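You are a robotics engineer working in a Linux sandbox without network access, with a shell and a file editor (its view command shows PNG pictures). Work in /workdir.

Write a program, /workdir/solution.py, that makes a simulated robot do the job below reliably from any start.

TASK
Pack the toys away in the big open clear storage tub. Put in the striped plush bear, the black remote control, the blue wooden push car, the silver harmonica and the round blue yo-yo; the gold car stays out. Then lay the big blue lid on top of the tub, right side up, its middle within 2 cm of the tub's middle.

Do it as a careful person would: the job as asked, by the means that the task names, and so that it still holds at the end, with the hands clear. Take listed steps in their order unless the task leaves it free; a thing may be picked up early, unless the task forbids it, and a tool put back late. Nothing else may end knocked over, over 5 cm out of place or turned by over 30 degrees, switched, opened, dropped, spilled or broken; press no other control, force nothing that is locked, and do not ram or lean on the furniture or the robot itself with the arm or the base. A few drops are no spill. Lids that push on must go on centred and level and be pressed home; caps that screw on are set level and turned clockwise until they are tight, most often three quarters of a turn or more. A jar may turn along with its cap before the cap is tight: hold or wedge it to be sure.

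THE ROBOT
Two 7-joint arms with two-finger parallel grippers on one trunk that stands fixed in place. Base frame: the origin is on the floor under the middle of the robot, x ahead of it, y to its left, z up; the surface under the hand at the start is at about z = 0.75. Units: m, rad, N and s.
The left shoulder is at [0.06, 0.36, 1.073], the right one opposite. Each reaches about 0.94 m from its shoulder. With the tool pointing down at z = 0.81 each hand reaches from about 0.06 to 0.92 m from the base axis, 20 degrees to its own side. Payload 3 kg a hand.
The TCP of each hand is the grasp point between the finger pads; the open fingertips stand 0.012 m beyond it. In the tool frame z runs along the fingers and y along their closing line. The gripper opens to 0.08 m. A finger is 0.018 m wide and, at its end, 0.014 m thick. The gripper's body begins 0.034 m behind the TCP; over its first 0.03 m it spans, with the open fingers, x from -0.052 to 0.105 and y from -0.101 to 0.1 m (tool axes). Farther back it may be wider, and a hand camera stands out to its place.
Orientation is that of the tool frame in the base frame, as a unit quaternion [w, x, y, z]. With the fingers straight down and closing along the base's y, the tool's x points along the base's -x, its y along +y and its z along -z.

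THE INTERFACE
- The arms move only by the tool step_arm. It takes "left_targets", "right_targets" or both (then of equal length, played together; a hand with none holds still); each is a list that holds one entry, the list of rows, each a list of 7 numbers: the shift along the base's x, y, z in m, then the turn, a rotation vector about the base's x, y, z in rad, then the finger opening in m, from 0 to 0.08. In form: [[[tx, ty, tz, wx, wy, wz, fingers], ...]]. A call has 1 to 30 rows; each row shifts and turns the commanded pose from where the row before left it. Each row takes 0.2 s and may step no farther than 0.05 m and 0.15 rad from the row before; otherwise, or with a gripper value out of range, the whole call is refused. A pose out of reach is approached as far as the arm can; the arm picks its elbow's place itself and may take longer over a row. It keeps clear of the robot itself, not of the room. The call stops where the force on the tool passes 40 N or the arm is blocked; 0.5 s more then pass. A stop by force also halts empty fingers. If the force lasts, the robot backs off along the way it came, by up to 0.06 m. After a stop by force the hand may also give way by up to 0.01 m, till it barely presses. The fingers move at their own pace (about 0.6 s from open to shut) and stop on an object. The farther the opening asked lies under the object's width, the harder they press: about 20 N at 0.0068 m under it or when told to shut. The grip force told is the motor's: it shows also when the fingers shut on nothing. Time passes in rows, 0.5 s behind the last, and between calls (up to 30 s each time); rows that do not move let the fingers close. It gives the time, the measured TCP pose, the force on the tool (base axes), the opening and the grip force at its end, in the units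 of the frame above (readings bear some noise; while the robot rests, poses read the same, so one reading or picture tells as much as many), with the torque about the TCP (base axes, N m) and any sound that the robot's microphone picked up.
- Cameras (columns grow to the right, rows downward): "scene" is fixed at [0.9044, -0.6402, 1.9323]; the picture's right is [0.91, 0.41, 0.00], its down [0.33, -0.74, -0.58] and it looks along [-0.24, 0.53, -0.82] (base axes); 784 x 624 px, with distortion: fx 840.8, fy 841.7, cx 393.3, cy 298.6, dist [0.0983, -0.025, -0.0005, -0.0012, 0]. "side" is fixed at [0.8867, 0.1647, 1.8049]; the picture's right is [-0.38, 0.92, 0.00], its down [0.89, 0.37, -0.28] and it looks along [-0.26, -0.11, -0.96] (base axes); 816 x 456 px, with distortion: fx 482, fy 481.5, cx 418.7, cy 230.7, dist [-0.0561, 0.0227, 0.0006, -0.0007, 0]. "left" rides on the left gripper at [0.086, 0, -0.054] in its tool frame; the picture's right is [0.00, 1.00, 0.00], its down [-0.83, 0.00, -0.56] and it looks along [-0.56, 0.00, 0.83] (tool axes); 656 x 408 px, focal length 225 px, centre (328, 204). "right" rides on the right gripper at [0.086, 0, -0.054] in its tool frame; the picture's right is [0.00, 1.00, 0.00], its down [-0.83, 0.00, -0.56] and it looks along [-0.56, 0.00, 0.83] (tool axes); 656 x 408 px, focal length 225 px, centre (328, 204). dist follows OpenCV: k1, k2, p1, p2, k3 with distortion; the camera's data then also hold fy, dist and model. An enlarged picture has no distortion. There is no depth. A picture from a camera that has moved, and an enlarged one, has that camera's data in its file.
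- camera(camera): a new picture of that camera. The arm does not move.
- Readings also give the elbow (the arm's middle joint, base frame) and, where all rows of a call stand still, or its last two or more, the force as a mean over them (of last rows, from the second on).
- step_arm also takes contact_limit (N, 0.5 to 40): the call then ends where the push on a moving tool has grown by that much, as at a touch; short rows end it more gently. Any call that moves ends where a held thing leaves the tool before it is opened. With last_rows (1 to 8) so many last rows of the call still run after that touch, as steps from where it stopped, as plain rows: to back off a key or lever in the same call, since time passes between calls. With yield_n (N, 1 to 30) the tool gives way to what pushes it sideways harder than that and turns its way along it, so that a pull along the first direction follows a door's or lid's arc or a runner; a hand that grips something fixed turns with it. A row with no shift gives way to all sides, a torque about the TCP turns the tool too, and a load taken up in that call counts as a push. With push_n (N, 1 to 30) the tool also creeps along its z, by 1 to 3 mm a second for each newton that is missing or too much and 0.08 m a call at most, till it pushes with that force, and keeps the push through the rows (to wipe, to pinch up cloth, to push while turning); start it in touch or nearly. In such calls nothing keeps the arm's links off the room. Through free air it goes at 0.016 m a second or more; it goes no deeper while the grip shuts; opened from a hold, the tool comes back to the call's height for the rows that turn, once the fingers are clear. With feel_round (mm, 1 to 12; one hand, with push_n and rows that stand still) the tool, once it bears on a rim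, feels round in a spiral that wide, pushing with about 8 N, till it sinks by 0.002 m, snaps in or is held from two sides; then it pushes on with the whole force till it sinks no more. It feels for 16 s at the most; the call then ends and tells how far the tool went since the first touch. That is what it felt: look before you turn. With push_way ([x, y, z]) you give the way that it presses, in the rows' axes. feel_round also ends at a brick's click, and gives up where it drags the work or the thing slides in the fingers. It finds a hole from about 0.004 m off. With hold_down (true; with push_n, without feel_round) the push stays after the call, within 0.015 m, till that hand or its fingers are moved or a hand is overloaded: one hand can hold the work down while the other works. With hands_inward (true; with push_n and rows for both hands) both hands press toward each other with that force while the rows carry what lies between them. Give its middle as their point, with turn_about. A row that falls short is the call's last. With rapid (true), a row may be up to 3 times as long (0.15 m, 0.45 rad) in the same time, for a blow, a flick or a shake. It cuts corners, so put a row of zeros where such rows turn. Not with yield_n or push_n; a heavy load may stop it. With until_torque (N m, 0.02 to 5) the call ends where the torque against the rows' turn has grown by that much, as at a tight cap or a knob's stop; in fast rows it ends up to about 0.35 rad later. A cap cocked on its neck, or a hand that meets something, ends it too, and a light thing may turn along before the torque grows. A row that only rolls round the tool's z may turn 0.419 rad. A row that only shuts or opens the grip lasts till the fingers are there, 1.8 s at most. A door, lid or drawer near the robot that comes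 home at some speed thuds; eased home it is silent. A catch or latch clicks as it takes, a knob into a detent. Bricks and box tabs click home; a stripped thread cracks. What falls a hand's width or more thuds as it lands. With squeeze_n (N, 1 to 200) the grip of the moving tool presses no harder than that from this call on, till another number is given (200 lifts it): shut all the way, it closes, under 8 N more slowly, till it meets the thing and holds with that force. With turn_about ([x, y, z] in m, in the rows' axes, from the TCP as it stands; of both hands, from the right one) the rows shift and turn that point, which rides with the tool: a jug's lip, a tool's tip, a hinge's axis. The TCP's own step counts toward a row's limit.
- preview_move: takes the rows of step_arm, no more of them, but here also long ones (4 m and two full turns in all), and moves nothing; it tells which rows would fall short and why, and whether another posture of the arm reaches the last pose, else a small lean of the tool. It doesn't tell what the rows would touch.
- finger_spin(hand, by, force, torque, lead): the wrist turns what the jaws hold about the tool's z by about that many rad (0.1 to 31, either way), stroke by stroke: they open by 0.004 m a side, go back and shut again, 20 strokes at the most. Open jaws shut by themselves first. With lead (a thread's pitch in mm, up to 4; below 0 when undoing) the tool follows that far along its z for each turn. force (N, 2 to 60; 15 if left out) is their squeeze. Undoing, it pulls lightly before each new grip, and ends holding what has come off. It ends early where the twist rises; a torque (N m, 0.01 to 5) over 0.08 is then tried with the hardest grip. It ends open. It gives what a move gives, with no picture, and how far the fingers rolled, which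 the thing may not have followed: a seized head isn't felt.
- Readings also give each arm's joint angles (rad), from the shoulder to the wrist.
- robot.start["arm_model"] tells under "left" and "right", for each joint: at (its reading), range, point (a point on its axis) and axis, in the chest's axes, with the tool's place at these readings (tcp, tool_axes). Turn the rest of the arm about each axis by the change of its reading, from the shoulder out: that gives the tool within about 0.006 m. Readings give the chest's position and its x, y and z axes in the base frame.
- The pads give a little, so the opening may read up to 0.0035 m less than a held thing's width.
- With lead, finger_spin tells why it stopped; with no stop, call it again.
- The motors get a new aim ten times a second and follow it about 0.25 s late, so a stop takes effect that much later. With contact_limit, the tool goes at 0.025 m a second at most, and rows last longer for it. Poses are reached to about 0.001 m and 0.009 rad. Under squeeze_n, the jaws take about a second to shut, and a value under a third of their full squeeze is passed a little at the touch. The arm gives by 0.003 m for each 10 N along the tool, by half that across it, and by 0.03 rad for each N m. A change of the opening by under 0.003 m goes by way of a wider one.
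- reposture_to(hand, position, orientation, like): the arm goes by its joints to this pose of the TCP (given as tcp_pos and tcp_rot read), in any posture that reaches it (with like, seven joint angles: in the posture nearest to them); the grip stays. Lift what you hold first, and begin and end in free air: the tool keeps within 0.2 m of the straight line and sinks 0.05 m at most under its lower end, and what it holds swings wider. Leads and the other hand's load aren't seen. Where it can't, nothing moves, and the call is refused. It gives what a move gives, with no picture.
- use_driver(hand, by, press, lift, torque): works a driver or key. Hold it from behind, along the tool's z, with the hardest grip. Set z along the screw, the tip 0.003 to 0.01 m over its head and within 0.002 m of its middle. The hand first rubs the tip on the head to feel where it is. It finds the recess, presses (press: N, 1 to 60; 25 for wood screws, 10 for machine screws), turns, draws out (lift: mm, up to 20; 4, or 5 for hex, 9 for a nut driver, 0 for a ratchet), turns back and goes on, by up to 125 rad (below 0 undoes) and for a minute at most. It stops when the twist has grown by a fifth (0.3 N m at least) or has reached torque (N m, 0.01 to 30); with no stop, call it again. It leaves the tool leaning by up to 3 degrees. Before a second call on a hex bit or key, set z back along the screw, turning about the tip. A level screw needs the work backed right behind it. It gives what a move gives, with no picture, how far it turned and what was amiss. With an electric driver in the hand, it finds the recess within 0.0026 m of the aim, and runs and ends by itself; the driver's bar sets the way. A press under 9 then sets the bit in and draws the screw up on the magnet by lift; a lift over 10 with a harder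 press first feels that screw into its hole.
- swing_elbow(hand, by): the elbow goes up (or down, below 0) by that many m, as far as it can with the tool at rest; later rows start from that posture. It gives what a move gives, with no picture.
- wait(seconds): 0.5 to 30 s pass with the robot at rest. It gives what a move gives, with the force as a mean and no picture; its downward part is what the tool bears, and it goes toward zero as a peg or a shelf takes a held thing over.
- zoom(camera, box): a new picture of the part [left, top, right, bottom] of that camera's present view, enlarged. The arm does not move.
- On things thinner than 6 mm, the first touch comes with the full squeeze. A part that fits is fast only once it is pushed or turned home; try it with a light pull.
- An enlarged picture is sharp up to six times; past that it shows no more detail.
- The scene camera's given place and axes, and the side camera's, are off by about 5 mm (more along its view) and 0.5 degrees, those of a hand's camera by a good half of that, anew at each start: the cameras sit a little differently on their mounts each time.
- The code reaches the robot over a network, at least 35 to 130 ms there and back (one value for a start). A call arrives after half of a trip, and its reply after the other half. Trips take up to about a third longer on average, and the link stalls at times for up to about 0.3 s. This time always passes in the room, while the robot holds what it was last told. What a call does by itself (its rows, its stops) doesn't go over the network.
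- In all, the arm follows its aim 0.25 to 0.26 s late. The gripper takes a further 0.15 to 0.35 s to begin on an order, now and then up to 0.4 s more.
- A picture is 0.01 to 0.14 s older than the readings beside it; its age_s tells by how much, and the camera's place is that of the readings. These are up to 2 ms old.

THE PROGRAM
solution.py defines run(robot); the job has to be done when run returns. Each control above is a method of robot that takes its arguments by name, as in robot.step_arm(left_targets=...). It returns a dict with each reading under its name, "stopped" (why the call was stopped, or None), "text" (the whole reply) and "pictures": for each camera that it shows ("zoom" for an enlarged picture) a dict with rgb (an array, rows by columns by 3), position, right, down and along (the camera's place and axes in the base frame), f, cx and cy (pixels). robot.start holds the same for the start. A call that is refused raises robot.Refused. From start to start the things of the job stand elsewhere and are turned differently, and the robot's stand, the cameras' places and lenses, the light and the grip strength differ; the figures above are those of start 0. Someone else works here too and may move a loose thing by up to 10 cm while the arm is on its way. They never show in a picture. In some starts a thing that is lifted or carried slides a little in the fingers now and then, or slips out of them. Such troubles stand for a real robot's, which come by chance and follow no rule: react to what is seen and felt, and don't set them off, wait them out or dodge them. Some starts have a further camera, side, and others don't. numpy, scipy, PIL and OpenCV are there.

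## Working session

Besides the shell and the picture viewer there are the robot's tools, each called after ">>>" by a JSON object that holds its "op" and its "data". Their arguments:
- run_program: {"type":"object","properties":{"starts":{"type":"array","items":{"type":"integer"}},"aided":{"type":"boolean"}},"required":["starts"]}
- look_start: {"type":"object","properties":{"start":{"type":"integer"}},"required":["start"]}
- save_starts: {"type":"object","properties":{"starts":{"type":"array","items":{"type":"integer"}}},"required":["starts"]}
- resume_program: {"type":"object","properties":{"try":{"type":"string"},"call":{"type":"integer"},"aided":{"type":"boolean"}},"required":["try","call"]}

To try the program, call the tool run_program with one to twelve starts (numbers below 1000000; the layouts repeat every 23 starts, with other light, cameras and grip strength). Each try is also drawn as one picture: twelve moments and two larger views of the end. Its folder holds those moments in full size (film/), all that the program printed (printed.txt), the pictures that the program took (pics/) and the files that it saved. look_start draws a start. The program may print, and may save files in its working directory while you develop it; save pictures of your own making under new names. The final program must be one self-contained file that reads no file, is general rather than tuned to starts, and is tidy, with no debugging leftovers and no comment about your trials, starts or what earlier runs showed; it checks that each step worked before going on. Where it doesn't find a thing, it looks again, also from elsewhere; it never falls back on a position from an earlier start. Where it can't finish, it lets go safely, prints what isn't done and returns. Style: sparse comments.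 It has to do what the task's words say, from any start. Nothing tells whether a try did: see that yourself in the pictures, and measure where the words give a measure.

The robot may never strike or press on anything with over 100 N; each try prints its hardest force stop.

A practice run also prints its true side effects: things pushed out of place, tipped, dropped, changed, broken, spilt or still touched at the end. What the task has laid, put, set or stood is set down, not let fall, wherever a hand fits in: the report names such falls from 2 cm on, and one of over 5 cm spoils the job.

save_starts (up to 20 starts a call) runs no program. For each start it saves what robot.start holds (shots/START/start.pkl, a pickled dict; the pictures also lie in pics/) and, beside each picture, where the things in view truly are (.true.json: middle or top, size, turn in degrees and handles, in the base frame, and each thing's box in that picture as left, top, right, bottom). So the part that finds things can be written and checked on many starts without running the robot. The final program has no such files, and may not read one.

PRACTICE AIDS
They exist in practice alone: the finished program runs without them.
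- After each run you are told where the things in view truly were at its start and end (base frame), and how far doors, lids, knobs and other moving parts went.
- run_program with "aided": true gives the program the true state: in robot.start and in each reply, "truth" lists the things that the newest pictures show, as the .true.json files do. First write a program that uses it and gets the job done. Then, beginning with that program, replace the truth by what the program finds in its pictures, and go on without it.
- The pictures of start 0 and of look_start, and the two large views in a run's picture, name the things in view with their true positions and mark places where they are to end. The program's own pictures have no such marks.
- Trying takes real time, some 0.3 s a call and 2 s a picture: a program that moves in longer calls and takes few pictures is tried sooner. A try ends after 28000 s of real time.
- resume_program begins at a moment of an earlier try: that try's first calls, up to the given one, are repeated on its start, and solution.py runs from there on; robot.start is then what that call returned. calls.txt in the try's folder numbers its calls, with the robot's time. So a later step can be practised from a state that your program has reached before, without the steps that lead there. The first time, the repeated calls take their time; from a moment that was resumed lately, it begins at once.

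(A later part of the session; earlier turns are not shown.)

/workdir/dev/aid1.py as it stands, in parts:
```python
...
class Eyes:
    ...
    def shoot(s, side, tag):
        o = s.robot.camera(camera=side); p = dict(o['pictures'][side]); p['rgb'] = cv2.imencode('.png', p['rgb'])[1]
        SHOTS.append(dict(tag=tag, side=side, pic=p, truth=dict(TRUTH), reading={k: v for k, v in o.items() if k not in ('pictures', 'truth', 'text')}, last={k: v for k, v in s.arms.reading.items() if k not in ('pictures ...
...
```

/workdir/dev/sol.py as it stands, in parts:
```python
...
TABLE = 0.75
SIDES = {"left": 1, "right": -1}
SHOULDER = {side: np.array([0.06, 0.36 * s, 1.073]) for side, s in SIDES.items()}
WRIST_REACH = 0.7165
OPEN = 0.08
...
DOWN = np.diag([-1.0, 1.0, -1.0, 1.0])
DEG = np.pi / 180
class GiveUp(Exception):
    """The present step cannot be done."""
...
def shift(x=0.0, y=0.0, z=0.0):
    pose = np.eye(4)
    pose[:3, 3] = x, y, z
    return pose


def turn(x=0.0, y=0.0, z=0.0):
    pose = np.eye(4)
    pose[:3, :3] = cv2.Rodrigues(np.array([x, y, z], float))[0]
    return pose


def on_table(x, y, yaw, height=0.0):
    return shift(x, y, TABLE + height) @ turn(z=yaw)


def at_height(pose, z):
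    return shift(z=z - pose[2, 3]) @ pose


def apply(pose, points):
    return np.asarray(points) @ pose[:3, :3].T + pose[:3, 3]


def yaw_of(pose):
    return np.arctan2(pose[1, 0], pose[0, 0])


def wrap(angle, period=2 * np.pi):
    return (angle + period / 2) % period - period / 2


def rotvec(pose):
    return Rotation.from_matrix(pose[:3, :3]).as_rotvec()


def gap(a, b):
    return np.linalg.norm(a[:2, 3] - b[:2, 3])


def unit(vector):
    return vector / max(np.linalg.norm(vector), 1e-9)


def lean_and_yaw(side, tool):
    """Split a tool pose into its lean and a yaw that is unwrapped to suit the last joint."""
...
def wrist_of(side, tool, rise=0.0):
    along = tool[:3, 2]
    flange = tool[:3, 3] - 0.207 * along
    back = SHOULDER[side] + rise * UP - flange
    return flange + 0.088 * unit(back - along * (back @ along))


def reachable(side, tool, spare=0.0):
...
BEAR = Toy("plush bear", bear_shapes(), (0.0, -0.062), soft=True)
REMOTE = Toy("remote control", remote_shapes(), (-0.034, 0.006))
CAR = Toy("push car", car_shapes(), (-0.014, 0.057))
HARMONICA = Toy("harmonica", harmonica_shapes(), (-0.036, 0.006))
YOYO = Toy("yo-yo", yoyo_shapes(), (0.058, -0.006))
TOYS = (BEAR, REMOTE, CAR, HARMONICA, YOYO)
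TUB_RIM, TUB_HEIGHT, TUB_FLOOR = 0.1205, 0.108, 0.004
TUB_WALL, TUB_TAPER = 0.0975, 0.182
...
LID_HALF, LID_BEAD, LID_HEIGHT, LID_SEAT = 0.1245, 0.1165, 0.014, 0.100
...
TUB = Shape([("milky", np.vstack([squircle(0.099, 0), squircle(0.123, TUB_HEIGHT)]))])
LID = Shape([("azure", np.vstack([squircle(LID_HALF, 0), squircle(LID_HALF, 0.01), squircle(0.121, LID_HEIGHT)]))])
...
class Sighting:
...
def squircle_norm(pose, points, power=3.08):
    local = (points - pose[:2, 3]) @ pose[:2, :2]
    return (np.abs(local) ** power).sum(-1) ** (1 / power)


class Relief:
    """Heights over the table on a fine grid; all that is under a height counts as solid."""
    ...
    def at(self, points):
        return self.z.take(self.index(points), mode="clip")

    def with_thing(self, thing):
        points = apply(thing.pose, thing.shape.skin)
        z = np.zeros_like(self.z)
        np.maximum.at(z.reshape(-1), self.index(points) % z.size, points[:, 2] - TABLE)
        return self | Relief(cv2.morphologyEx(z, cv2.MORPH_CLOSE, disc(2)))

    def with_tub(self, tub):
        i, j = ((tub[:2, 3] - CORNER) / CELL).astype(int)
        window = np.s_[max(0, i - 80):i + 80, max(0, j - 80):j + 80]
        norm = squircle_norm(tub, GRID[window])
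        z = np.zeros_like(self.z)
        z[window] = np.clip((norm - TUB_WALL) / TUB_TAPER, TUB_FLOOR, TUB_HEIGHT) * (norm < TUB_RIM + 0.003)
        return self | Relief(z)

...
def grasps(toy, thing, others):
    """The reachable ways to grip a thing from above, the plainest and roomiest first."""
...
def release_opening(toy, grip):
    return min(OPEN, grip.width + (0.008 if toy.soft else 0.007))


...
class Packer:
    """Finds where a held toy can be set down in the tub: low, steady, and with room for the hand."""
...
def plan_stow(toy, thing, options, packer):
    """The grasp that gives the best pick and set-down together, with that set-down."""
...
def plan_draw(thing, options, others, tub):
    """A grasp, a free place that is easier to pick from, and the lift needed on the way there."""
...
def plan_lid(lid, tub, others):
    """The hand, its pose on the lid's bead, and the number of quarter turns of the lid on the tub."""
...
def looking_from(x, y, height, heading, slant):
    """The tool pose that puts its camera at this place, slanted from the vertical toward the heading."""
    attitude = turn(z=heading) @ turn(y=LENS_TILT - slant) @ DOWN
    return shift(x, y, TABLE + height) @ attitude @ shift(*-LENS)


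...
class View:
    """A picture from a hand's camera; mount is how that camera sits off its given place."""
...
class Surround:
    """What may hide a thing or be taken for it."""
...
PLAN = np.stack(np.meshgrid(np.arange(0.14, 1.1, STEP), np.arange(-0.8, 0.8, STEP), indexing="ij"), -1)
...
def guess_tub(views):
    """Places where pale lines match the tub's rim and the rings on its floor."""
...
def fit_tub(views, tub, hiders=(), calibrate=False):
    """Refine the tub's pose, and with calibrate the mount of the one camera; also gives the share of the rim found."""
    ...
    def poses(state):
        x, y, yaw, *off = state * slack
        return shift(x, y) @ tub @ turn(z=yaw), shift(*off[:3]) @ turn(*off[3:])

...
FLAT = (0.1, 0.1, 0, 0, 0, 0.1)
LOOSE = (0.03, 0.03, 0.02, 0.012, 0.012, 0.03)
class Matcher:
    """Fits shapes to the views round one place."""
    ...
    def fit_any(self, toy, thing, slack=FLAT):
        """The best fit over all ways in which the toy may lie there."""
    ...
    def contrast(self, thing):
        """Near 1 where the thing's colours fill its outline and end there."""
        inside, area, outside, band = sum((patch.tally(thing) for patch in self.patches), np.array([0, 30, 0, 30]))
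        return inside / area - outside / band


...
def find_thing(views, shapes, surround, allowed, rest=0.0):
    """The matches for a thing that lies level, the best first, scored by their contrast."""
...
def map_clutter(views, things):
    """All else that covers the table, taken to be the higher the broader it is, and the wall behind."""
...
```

View /workdir/v/a.png

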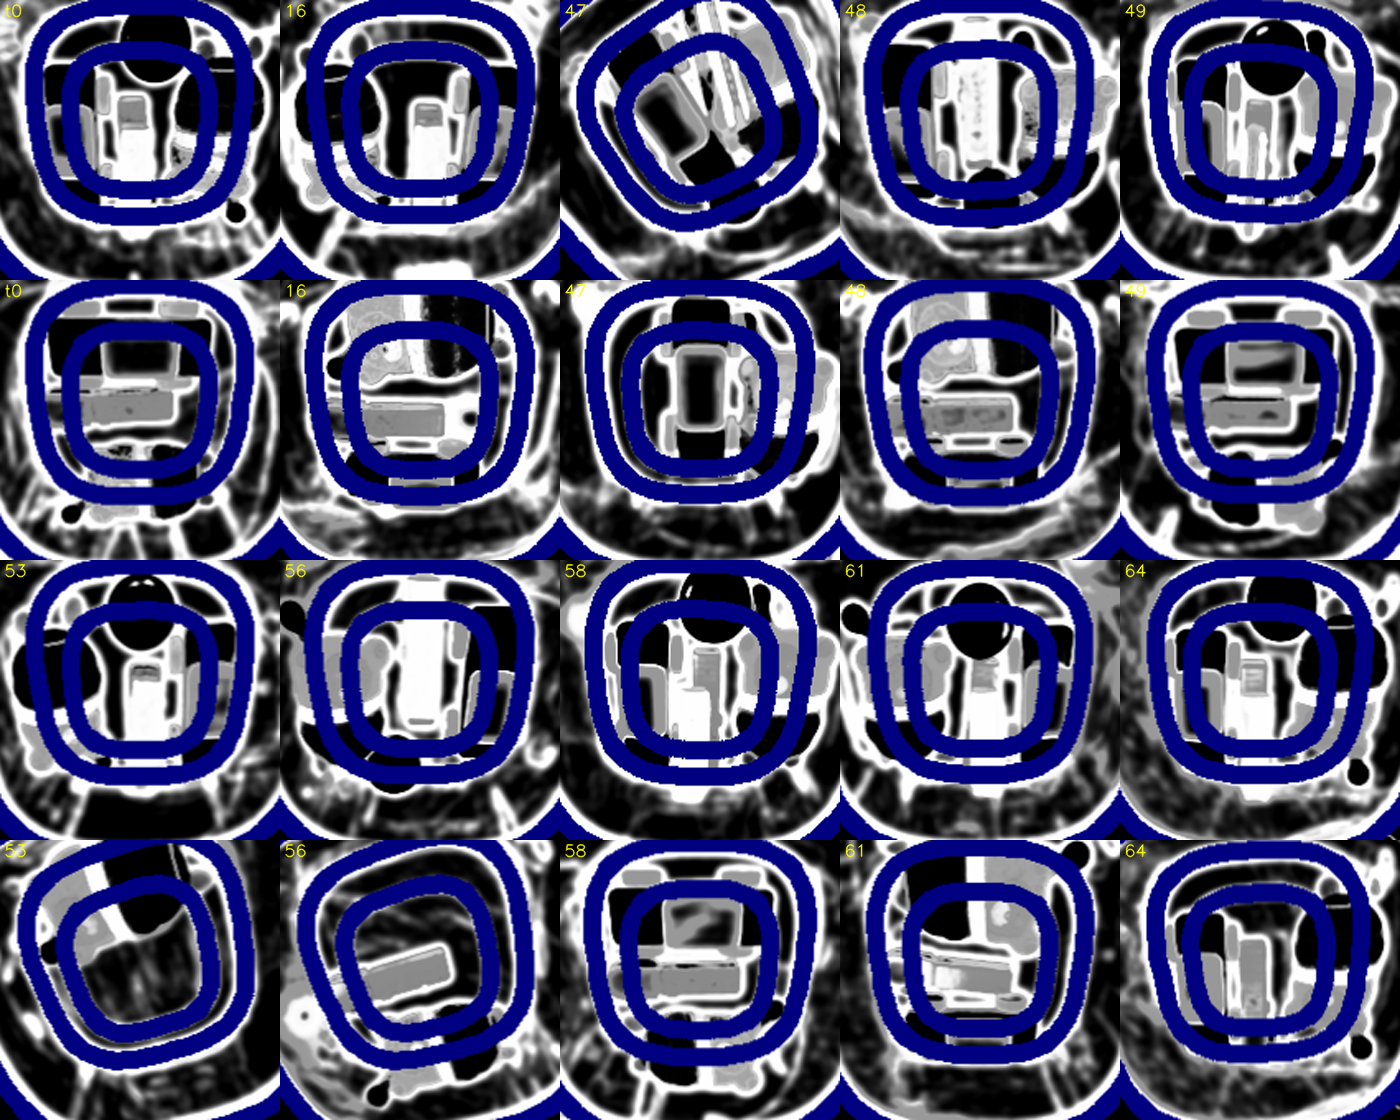

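```bash
cd /workdir && cp src/f_job.py dev/old_job.py
cat > src/e_arm.py <<'E'


# ---------------------------------------------------------------- moving

TRAVEL = TABLE + 0.22
UPPER_ARM, FOREARM = 0.3266, 0.3928


def plain_posture(side, tool):
    """Joint angles, roughly, with the elbow upright between shoulder and wrist."""
    x, y, z = reach = wrist_of(side, tool) - SHOULDER[side]
    span = min(np.linalg.norm(reach), WRIST_REACH)
    raised = np.arccos((span ** 2 + UPPER_ARM ** 2 - FOREARM ** 2) / (2 * span * UPPER_ARM))
    bent = np.arccos((span ** 2 - UPPER_ARM ** 2 - FOREARM ** 2) / (2 * FOREARM * UPPER_ARM))
    shoulder, elbow = np.arctan2(np.hypot(x, y), z) - raised - 14.6 * DEG, bent + 26.7 * DEG
    wrist = np.pi - shoulder - elbow - np.arcsin(tool[:2, 2] @ unit(reach[:2]))
    s = SIDES[side]
    return np.array([-s * np.arctan2(y, x), shoulder, 0, elbow, 0, wrist, s * lean_and_yaw(side, tool)[2] - np.pi / 4])


class Arms:
    """Straight, guarded moves of the two hands, and their latest readings."""

    def __init__(self, robot):
        self.robot, self.reading = robot, robot.start
        self.aim = {side: self.pose(side) for side in SIDES}
        self.opening = dict.fromkeys(SIDES, OPEN)

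    def pose(self, side):
        pose = shift(*self.reading[f"{side}_tcp_pos"])
        pose[:3, :3] = Rotation.from_quat(np.roll(self.reading[f"{side}_tcp_rot"], -1)).as_matrix()
        return pose

    def width(self, side):
        return self.reading[f"{side}_width"]

    def holds(self, side):
        self.reading = self.robot.wait(seconds=0.5)
        return self.opening[side] == 0 and self.width(side) > 0.005

    def rows(self, side, waypoints, stride):
        rows, here = [], self.aim[side]
        for goal in waypoints:
            start, end = (np.r_[pose[:3, 3], np.hstack(lean_and_yaw(side, pose)[:2])] for pose in (here, goal))
            change = end - start
            swing = np.linalg.norm(change[3:6]) + abs(change[6])
            count = int(np.ceil(max(np.linalg.norm(change[:3]) / stride, swing / min(0.14, 5 * stride), 1)))
            pace = np.ones(count) if count < 3 or stride < 0.01 else np.r_[0.3, 0.7, np.ones(count), 0.6, 0.2]
            for part in np.cumsum(pace) / pace.sum():
                state = start + part * change
                there = shift(*state[:3]) @ turn(*state[3:6]) @ turn(z=state[6]) @ DOWN
                step = np.r_[there[:3, 3] - here[:3, 3], rotvec(there @ np.linalg.inv(here)), self.opening[side]]
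                rows.append(step.tolist())
                here = there
        return rows

    def follow(self, routes, stride, **options):
        """Move each hand along its waypoints until a stop; gives how far it ended from the last."""
        rows = {side: self.rows(side, route, stride) for side, route in routes.items()}
        count = max(map(len, rows.values()))
        for side in rows:
            rows[side] += [[0.0] * 6 + [float(self.opening[side])]] * (count - len(rows[side]))
        for first in range(0, count, 30):
            targets = {f"{side}_targets": [rows[side][first:first + 30]] for side in rows}
            self.reading = self.robot.step_arm(**targets, **options)
            if self.reading["stopped"]:
                break
        misses = []
        for side, route in routes.items():
            off = np.linalg.inv(self.pose(side)) @ route[-1]
            misses.append(max(np.linalg.norm(off[:3, 3]), 0.1 * np.linalg.norm(rotvec(off))))
            self.aim[side] = self.pose(side) if self.reading["stopped"] or misses[-1] > 0.006 else route[-1]
        return max(misses)

    def go_both(self, routes, stride=0.04):
        if self.follow(routes, stride) > 0.012 or self.reading["stopped"]:
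            raise Halt(self.reading["stopped"] or "the arm fell short")

    def go(self, side, *waypoints, stride=0.04):
        self.go_both({side: waypoints}, stride)

    def feel(self, side, goal, force=2.5):
        """Creep toward the goal until a touch; gives the way that is left."""
        return self.follow({side: [goal]}, 0.004, contact_limit=force)

    def set_fingers(self, side, opening, squeeze=200):
        self.opening[side] = opening
        self.follow({side: [self.aim[side]]}, 0.04, squeeze_n=squeeze)

    def route(self, side, goal):
        """Up, across at a height that clears the tub, and down."""
        here = self.aim[side]
        if gap(here, goal) < 0.012 and np.abs(here - goal)[:3, :3].max() < 0.12:
            return [goal]
        return [at_height(pose, TRAVEL) for pose in (here, goal) if pose[2, 3] < TRAVEL - 0.005] + [goal]

    def unwind(self, side):
        """Bring a drifted elbow upright, since the arm cannot stretch out from such a posture."""
        if abs(self.reading[f"{side}_joint angles"][2]) < 0.4:
            return
        self.follow({side: [at_height(self.aim[side], max(self.aim[side][2, 3], TRAVEL + 0.03))]}, 0.04)
        pose = self.pose(side)
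        with suppress(self.robot.Refused):
            self.reading = self.robot.reposture_to(
                hand=side, position=pose[:3, 3].tolist(), like=plain_posture(side, pose).tolist(),
                orientation=np.roll(Rotation.from_matrix(pose[:3, :3]).as_quat(), 1).tolist())
            self.aim[side] = pose

    def travel(self, goals):
        """Take the empty hands to these poses, opening them on the way."""
        for side in goals:
            self.unwind(side)
            self.opening[side] = OPEN
        self.go_both({side: self.route(side, goal) for side, goal in goals.items()})

    def park(self, side):
        rest = shift(0.52, 0.6 * SIDES[side], TABLE + 0.33) @ DOWN
        if gap(self.aim[side], rest) > 0.02:
            self.travel({side: rest})

    def reach(self, side, goal):
        self.park(OTHER[side])
        self.travel({side: goal})
E
cat > src/f_world.py <<'E'


# ---------------------------------------------------------------- keeping track

# Camera places for the left hand, mirrored for the right: x, y, height, heading and slant.
TOURS = (((0.40, 0.24, 0.36, 0, 12), (0.58, 0.36, 0.30, -75, 26), (0.62, 0.20, 0.32, -5, 32), (0.56, 0.44, 0.36, 0, 20)),
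         ((0.66, 0.34, 0.32, 0, 24), (0.52, 0.17, 0.36, -15, 14), (0.34, 0.30, 0.34, -40, 14), (0.42, 0.50, 0.38, 15, 14)))
FOUND, SEEN = 0.52, 0.4


def vantage(side, point, aside):
    """A pose for looking down on a point, as steeply as the reach allows."""
    out = point[:2] - SHOULDER[side][:2]
    heading = np.arctan2(out[1], out[0])
    for slant in np.arange(8, 60, 4) * DEG:
        place = apply(shift(*point) @ turn(z=heading), (-0.31 * np.tan(slant - 8 * DEG), aside, 0))
        tool = looking_from(*place[:2], 0.31, heading, slant)
        if reachable(side, tool, 0.02):
            break
    return tool


def drift(a, b):
    """The farthest that any point of a thing lies apart between two sightings."""
    if a.shape is not b.shape:
        return np.inf
    return np.linalg.norm(apply(a.pose, a.shape.hull) - apply(b.pose, a.shape.hull), axis=1).max()


class World:
    """What is known of the things, and the looks that keep it up to date."""

    def __init__(self, robot, arms):
        self.robot, self.arms = robot, arms
        self.mounts = {}
        self.tub = self.clutter = None
        self.things = {}
        self.vacated = []

    def in_tub(self, point, margin=0.0):
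        return squircle_norm(self.tub, point[..., :2]) < TUB_WALL + margin

    def packed(self, but=None):
        return {item: thing for item, thing in self.things.items()
                if item in TOYS and item is not but and self.in_tub(thing.middle)}

    def obstacles(self, but):
        relief = self.clutter.with_tub(self.tub)
        for item, thing in self.things.items():
            if item is not but:
                relief = relief.with_thing(thing)
        return relief

    def surround(self, item):
        others = [thing for other, thing in self.things.items() if other is not item and other is not LID]
        return Surround(others) if item is LID else Surround(others + [Sighting(TUB, self.tub)], self.clutter)

    def shoot(self, side):
        picture = self.robot.camera(camera=side)["pictures"][side]
        return View(picture, self.arms.width(side), self.mounts.get(side, np.eye(4)))

    def look_over(self, point):
        side = "left" if point[1] > 0 else "right"
        views = []
        for aside in (-0.06, 0.06):
            self.arms.reach(side, vantage(side, point, aside))
            views.append(self.shoot(side))
        return views

    def survey(self):
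        """Look over the whole table, and again from elsewhere, until all is found."""
        for number, tour in enumerate(TOURS * 2):
            views = {side: [] for side in SIDES}
            for x, y, height, heading, slant in tour:
                self.arms.travel({side: looking_from(x, s * y, height, s * heading * DEG, slant * DEG)
                                  for side, s in SIDES.items()})
                for side in SIDES:
                    views[side].append(self.shoot(side))
            both = views["left"] + views["right"]
            if not self.find_tub(both):
                continue
            for side in SIDES.keys() - self.mounts.keys():
                self.mounts[side] = fit_tub(views[side], self.tub, calibrate=True)[1]
            self.find_tub(both)
            if number > 1:
                self.clutter = None
            for item in (LID, BEAR, CAR, YOYO, REMOTE, HARMONICA):
                if item not in self.things:
                    self.find(item, both)
            if len(self.things) > len(TOYS):
                self.clutter = self.clutter or map_clutter(both, [*self.things.values(), Sighting(TUB, self.tub)])
                return
        missing = ["tub"] if self.tub is None else [item.name for item in (*TOYS, LID) if item not in self.things]
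        raise GiveUp("not found: " + ", ".join(missing))

    def move_tub(self, tub):
        if self.tub is not None:
            tub = on_table(*tub[:2, 3], yaw_of(self.tub) + wrap(yaw_of(tub) - yaw_of(self.tub), np.pi / 2))
            for thing in self.packed().values():
                thing.pose = tub @ np.linalg.inv(self.tub) @ thing.pose
        self.tub = tub

    def track_tub(self, views, hiders=()):
        """Tells whether the tub is still seen about where it was."""
        tub, _, share = fit_tub(views, self.tub, [*hiders, *self.packed().values()])
        seen = share > 0.7 or share > 0.4 and gap(tub, self.tub) < 0.006
        if seen:
            self.move_tub(tub)
        return seen

    def find_tub(self, views):
        if self.tub is not None and self.track_tub(views):
            return True
        fits = [fit_tub(views, guess) for guess in guess_tub(views)]
        tub, _, share = max(fits, key=lambda fit: fit[2], default=(None, None, 0))
        if share > 0.55:
            self.move_tub(tub)
        return share > 0.55

    def find(self, item, views):
        """Search these views for a thing outside the tub."""
        allowed = (PLAN[..., 0] > 0.2) & (np.abs(PLAN[..., 1]) < 0.7) & (~self.in_tub(PLAN, 0.008) | (item is LID))
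        surround = self.surround(item)
        taken = surround.clutter or Relief()
        for thing in surround.things if item is not LID else ():
            taken = taken if thing.shape is TUB else taken.with_thing(thing)
        allowed &= taken.at(PLAN) == 0
        for place in self.vacated if not self.clutter else ():
            allowed &= np.linalg.norm(PLAN - place[:2], axis=2) > 0.03
        thing = find_thing(views, item, surround, allowed)
        if thing and thing.score > FOUND:
            self.things[item] = thing
        return item in self.things

    def seek(self, item, point):
        """Look for a thing round the point where it was last, then everywhere."""
        self.things.pop(item, None)
        if self.in_tub(point, 0.09) and item is not LID:
            self.inspect(item)
        if item not in self.things and not self.find(item, self.look_over(point)):
            self.vacated.append(point)
            self.survey()

    def recheck(self, item, side):
        """The thing as this hand sees it now, near where it was, scored by its contrast."""
        thing = self.things[item]
        matcher = Matcher([self.shoot(side)], thing, self.surround(item))
        close = self.arms.aim[side][2, 3] < thing.top + 0.03
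        fit = matcher.fit(thing, FLAT) if close or thing.tilt > DEG else matcher.fit_any(item, thing)
        return replace(fit, score=matcher.contrast(fit))

    def inspect(self, newcomer=None):
        """Measure the tub and the toys in it; a newcomer may lie anywhere in it."""
        views = self.look_over(self.tub[:3, 3])
        if not self.find_tub(views):
            self.survey()
        for toy in TOYS[::-1]:
            if toy is HARMONICA or not (toy is newcomer or toy in self.packed()):
                continue
            surround = Surround(list(self.packed(toy).values()))
            fits = []
            if toy in self.things:
                matcher = Matcher(views, self.things[toy], surround)
                if matcher.whole < 0.6:
                    continue
                fits.append(matcher.scored(matcher.fit(self.things[toy], LOOSE)))
            if not fits or fits[0].score < FOUND:
                fits += filter(None, (find_thing(views, toy, surround, self.in_tub(PLAN), rest) for rest in (TUB_FLOOR, 0.04)))
            best = max(fits, key=lambda fit: fit.score, default=None)
            if best and best.score > SEEN:
                self.things[toy] = best
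E
cat > src/g_job.py <<'E'


# ---------------------------------------------------------------- the job

class Job:
    def __init__(self, robot):
        self.arms = Arms(robot)
        self.world = World(robot, self.arms)
        self.grasp = None

    def persist(self, step, tries):
        """Repeat a step until it tells that its aim is reached, recovering after each halt."""
        reason = "it does not come right"
        for _ in range(tries):
            try:
                if step():
                    return
            except Halt as halt:
                reason = str(halt)
                self.recover()
        raise GiveUp(reason)

    def recover(self):
        """Set down what is still held where it was taken from, and lift the hand."""
        if not self.grasp:
            return
        arms, side, home = self.arms, self.grasp.side, self.grasp.tool
        with suppress(Halt):
            arms.park(OTHER[side])
            if arms.holds(side) and gap(arms.aim[side], home) > 0.012:
                arms.go(side, *arms.route(side, shift(z=0.06) @ home), stride=0.02)
        if arms.holds(side):
            arms.feel(side, at_height(arms.aim[side], home[2, 3]))
        self.let_go(self.grasp.opening)

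    def let_go(self, opening):
        arms, side, self.grasp = self.arms, self.grasp.side, None
        arms.set_fingers(side, opening)
        here = arms.aim[side]
        arms.follow({side: [at_height(here, max(here[2, 3] + 0.03, TABLE + 0.15))]}, 0.015)

    def take(self, item, grasp):
        """Lower the hand round the thing, watching that it stays put, and grip it. Gives the grasp as made."""
        arms, world, side = self.arms, self.world, grasp.side
        for confirmed in (False, True):
            arms.reach(side, shift(z=0.1) @ grasp.tool)
            thing, seen = world.things[item], world.recheck(item, side)
            if seen.score < SEEN or gap(seen.pose, thing.pose) > 0.015:
                world.lose(item, thing.middle)
                raise Halt(f"the {item.name} is not where it was")
            world.things[item] = seen
            if drift(thing, seen) > 0.02:
                raise Halt(f"the {item.name} lies otherwise")
            grasp = self.grasp = replace(grasp, tool=seen.pose @ np.linalg.inv(thing.pose) @ grasp.tool)
            arms.opening[side] = grasp.opening
            arms.go(side, shift(z=0.06) @ grasp.tool)
            if arms.feel(side, grasp.tool, 3.5) > 0.007:
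                self.failed.append(grasp.tool)
                world.lose(item, seen.middle)
                raise Halt(f"the fingers do not get round the {item.name}")
            if confirmed:
                break
            late = world.recheck(item, side)
            if late.score > 0.35 and drift(seen, late) < 0.014:
                break
            self.let_go(grasp.opening)
        arms.set_fingers(side, 0.0, 200 if grasp.grip.firm else 10)
        world.lose(item, seen.middle)
        if not -(0.05 if item.soft else 0.009) < arms.width(side) - grasp.grip.width < 0.007:
            self.failed.append(grasp.tool)
            raise Halt(f"the {item.name} is not gripped")
        return grasp

    def pack(self, toy):
        """One try at getting the toy into the tub, below the rim; tells whether it already lies so."""
        world = self.world
        world.refresh()
        thing = world.things[toy]
        if toy in world.packed() and thing.top < TABLE + TUB_HEIGHT - 0.004:
            return True
        others = world.obstacles(toy)
        options = grasps(toy, thing, others, self.failed)
        plan = plan_stow(toy, thing, options, Packer(world.tub, world.packed(toy)))
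        draw = None
        if not plan or self.draws[toy] < 2 and (plan[0].cost > 3 or plan[1].cost > 0.045 or plan[1].fall > 0.018):
            draw = plan_draw(thing, options, others, world.tub)
        if draw and (not plan or np.linalg.norm(draw[1]) > 0.015):
            self.draw(toy, self.take(toy, draw[0]), *draw[1:])
        elif plan:
            self.stow(toy, thing.shape, self.take(toy, plan[0]), plan[1])
        else:
            world.lose(toy, thing.middle)
            raise Halt(f"there is no way to grip the {toy.name}")
        return False

    def carry(self, item, *waypoints, stride):
        """Move what is held, noting where it is in case it slips."""
        side = self.grasp.side
        try:
            self.arms.go(side, *waypoints, stride=stride)
        finally:
            self.world.lose(item, (self.arms.pose(side) @ self.grasp.held)[:3, 3])

    def draw(self, toy, grasp, move, lift):
        """Shift the toy to where it can be gripped better."""
        goal = shift(*move) @ grasp.tool
        self.carry(toy, shift(z=lift) @ grasp.tool, at_height(goal, grasp.tool[2, 3] + lift), stride=0.012)
        self.arms.feel(grasp.side, shift(z=-0.002) @ goal)
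        self.let_go(grasp.opening)
        self.draws[toy] += 1

    def stow(self, toy, shape, grasp, stow):
        arms, world, side = self.arms, self.world, grasp.side
        high = TABLE + 0.14 + grasp.grip.z
        self.carry(toy, at_height(grasp.tool, high), at_height(stow.tool, high), stride=0.03)
        for margin in (0.0, 0.004, 0.008):
            held = Sighting(shape, arms.pose(side) @ grasp.held)
            if not world.track_tub([world.shoot(side)], [held]) and toy not in self.unsighted:
                self.unsighted.add(toy)
                raise Halt("the tub is not where it was")
            stow = Packer(world.tub, world.packed(), margin).best(toy, shape, grasp)
            if not stow:
                break
            self.carry(toy, at_height(stow.tool, high - 0.01), stride=0.02)
            left = arms.feel(side, shift(z=-0.001) @ stow.tool)
            if not arms.holds(side):
                raise Halt(f"the {toy.name} slipped")
            if left < 0.009 + 2 * margin:
                self.let_go(release_opening(toy, grasp.grip))
                world.put(toy, Sighting(shape, stow.rest))
                return
            self.carry(toy, at_height(arms.aim[side], high), stride=0.02)
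        self.failed.append(grasp.tool)
        raise Halt(f"there is no room for the {toy.name}")

    def cover(self):
        """One try at laying the lid on the tub; tells whether it already lies there."""
        arms, world = self.arms, self.world
        world.refresh()
        lid = world.things[LID]
        if gap(lid.pose, world.tub) < 0.011 and lid.tilt < 6 * DEG and abs(lid.pose[2, 3] - TABLE - LID_SEAT) < 0.015:
            return True
        grasp, quarter = plan_lid(lid.pose, world.tub, world.obstacles(LID), self.failed)
        grasp = self.take(LID, grasp)
        side, other = grasp.side, OTHER[grasp.side]
        seat = shift(z=LID_SEAT) @ turn(z=quarter * np.pi / 2)
        over = world.tub @ seat @ np.linalg.inv(grasp.held)
        self.carry(LID, at_height(grasp.tool, TRAVEL), at_height(over, TRAVEL), stride=0.02)
        x, y = world.tub[:2, 3] + (-0.03, 0.29 * SIDES[other])
        arms.travel({other: looking_from(x, y, 0.33, SIDES[side] * 80 * DEG, 52 * DEG)})
        # The lid sags from the fingers; the other hand's camera shows how to level it.
        held = grasp.held
        for above in (0.07, 0.02, -0.003):
            view, tool = world.shoot(other), arms.pose(side)
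            lid = fit_held_lid(view, tool, held)
            if lid.score < SEEN:
                raise Halt("the lid is not in the hand")
            if not world.track_tub([view], [lid]) and above > 0.05 and LID not in self.unsighted:
                self.unsighted.add(LID)
                raise Halt("the tub is not where it was")
            held = np.linalg.inv(tool) @ lid.pose
            goal = shift(z=above) @ world.tub @ seat @ np.linalg.inv(held)
            if above > 0:
                self.carry(LID, goal, stride=0.009)
        if arms.feel(side, goal, 3) > 0.018:
            raise Halt("the lid does not go down on the tub")
        self.let_go(0.03)
        world.put(LID, Sighting(lid.shape, world.tub @ seat))
        return False


def run(robot):
    job = Job(robot)
    steps = [(f"the {toy.name} is not packed", partial(job.pack, toy)) for toy in TOYS]
    steps.append(("the lid is not on the tub", job.cover))
    try:
        while steps:
            job.persist(steps[0][1], 12)
            steps.pop(0)
    except (GiveUp, robot.Refused) as trouble:
        print(f"Not done ({trouble}):", "; ".join(left for left, _ in steps))
        job.recover()
    for side in SIDES:
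        with suppress(Halt):
            job.arms.park(side)
E
rm src/f_job.py
```

```text
(no output)
```

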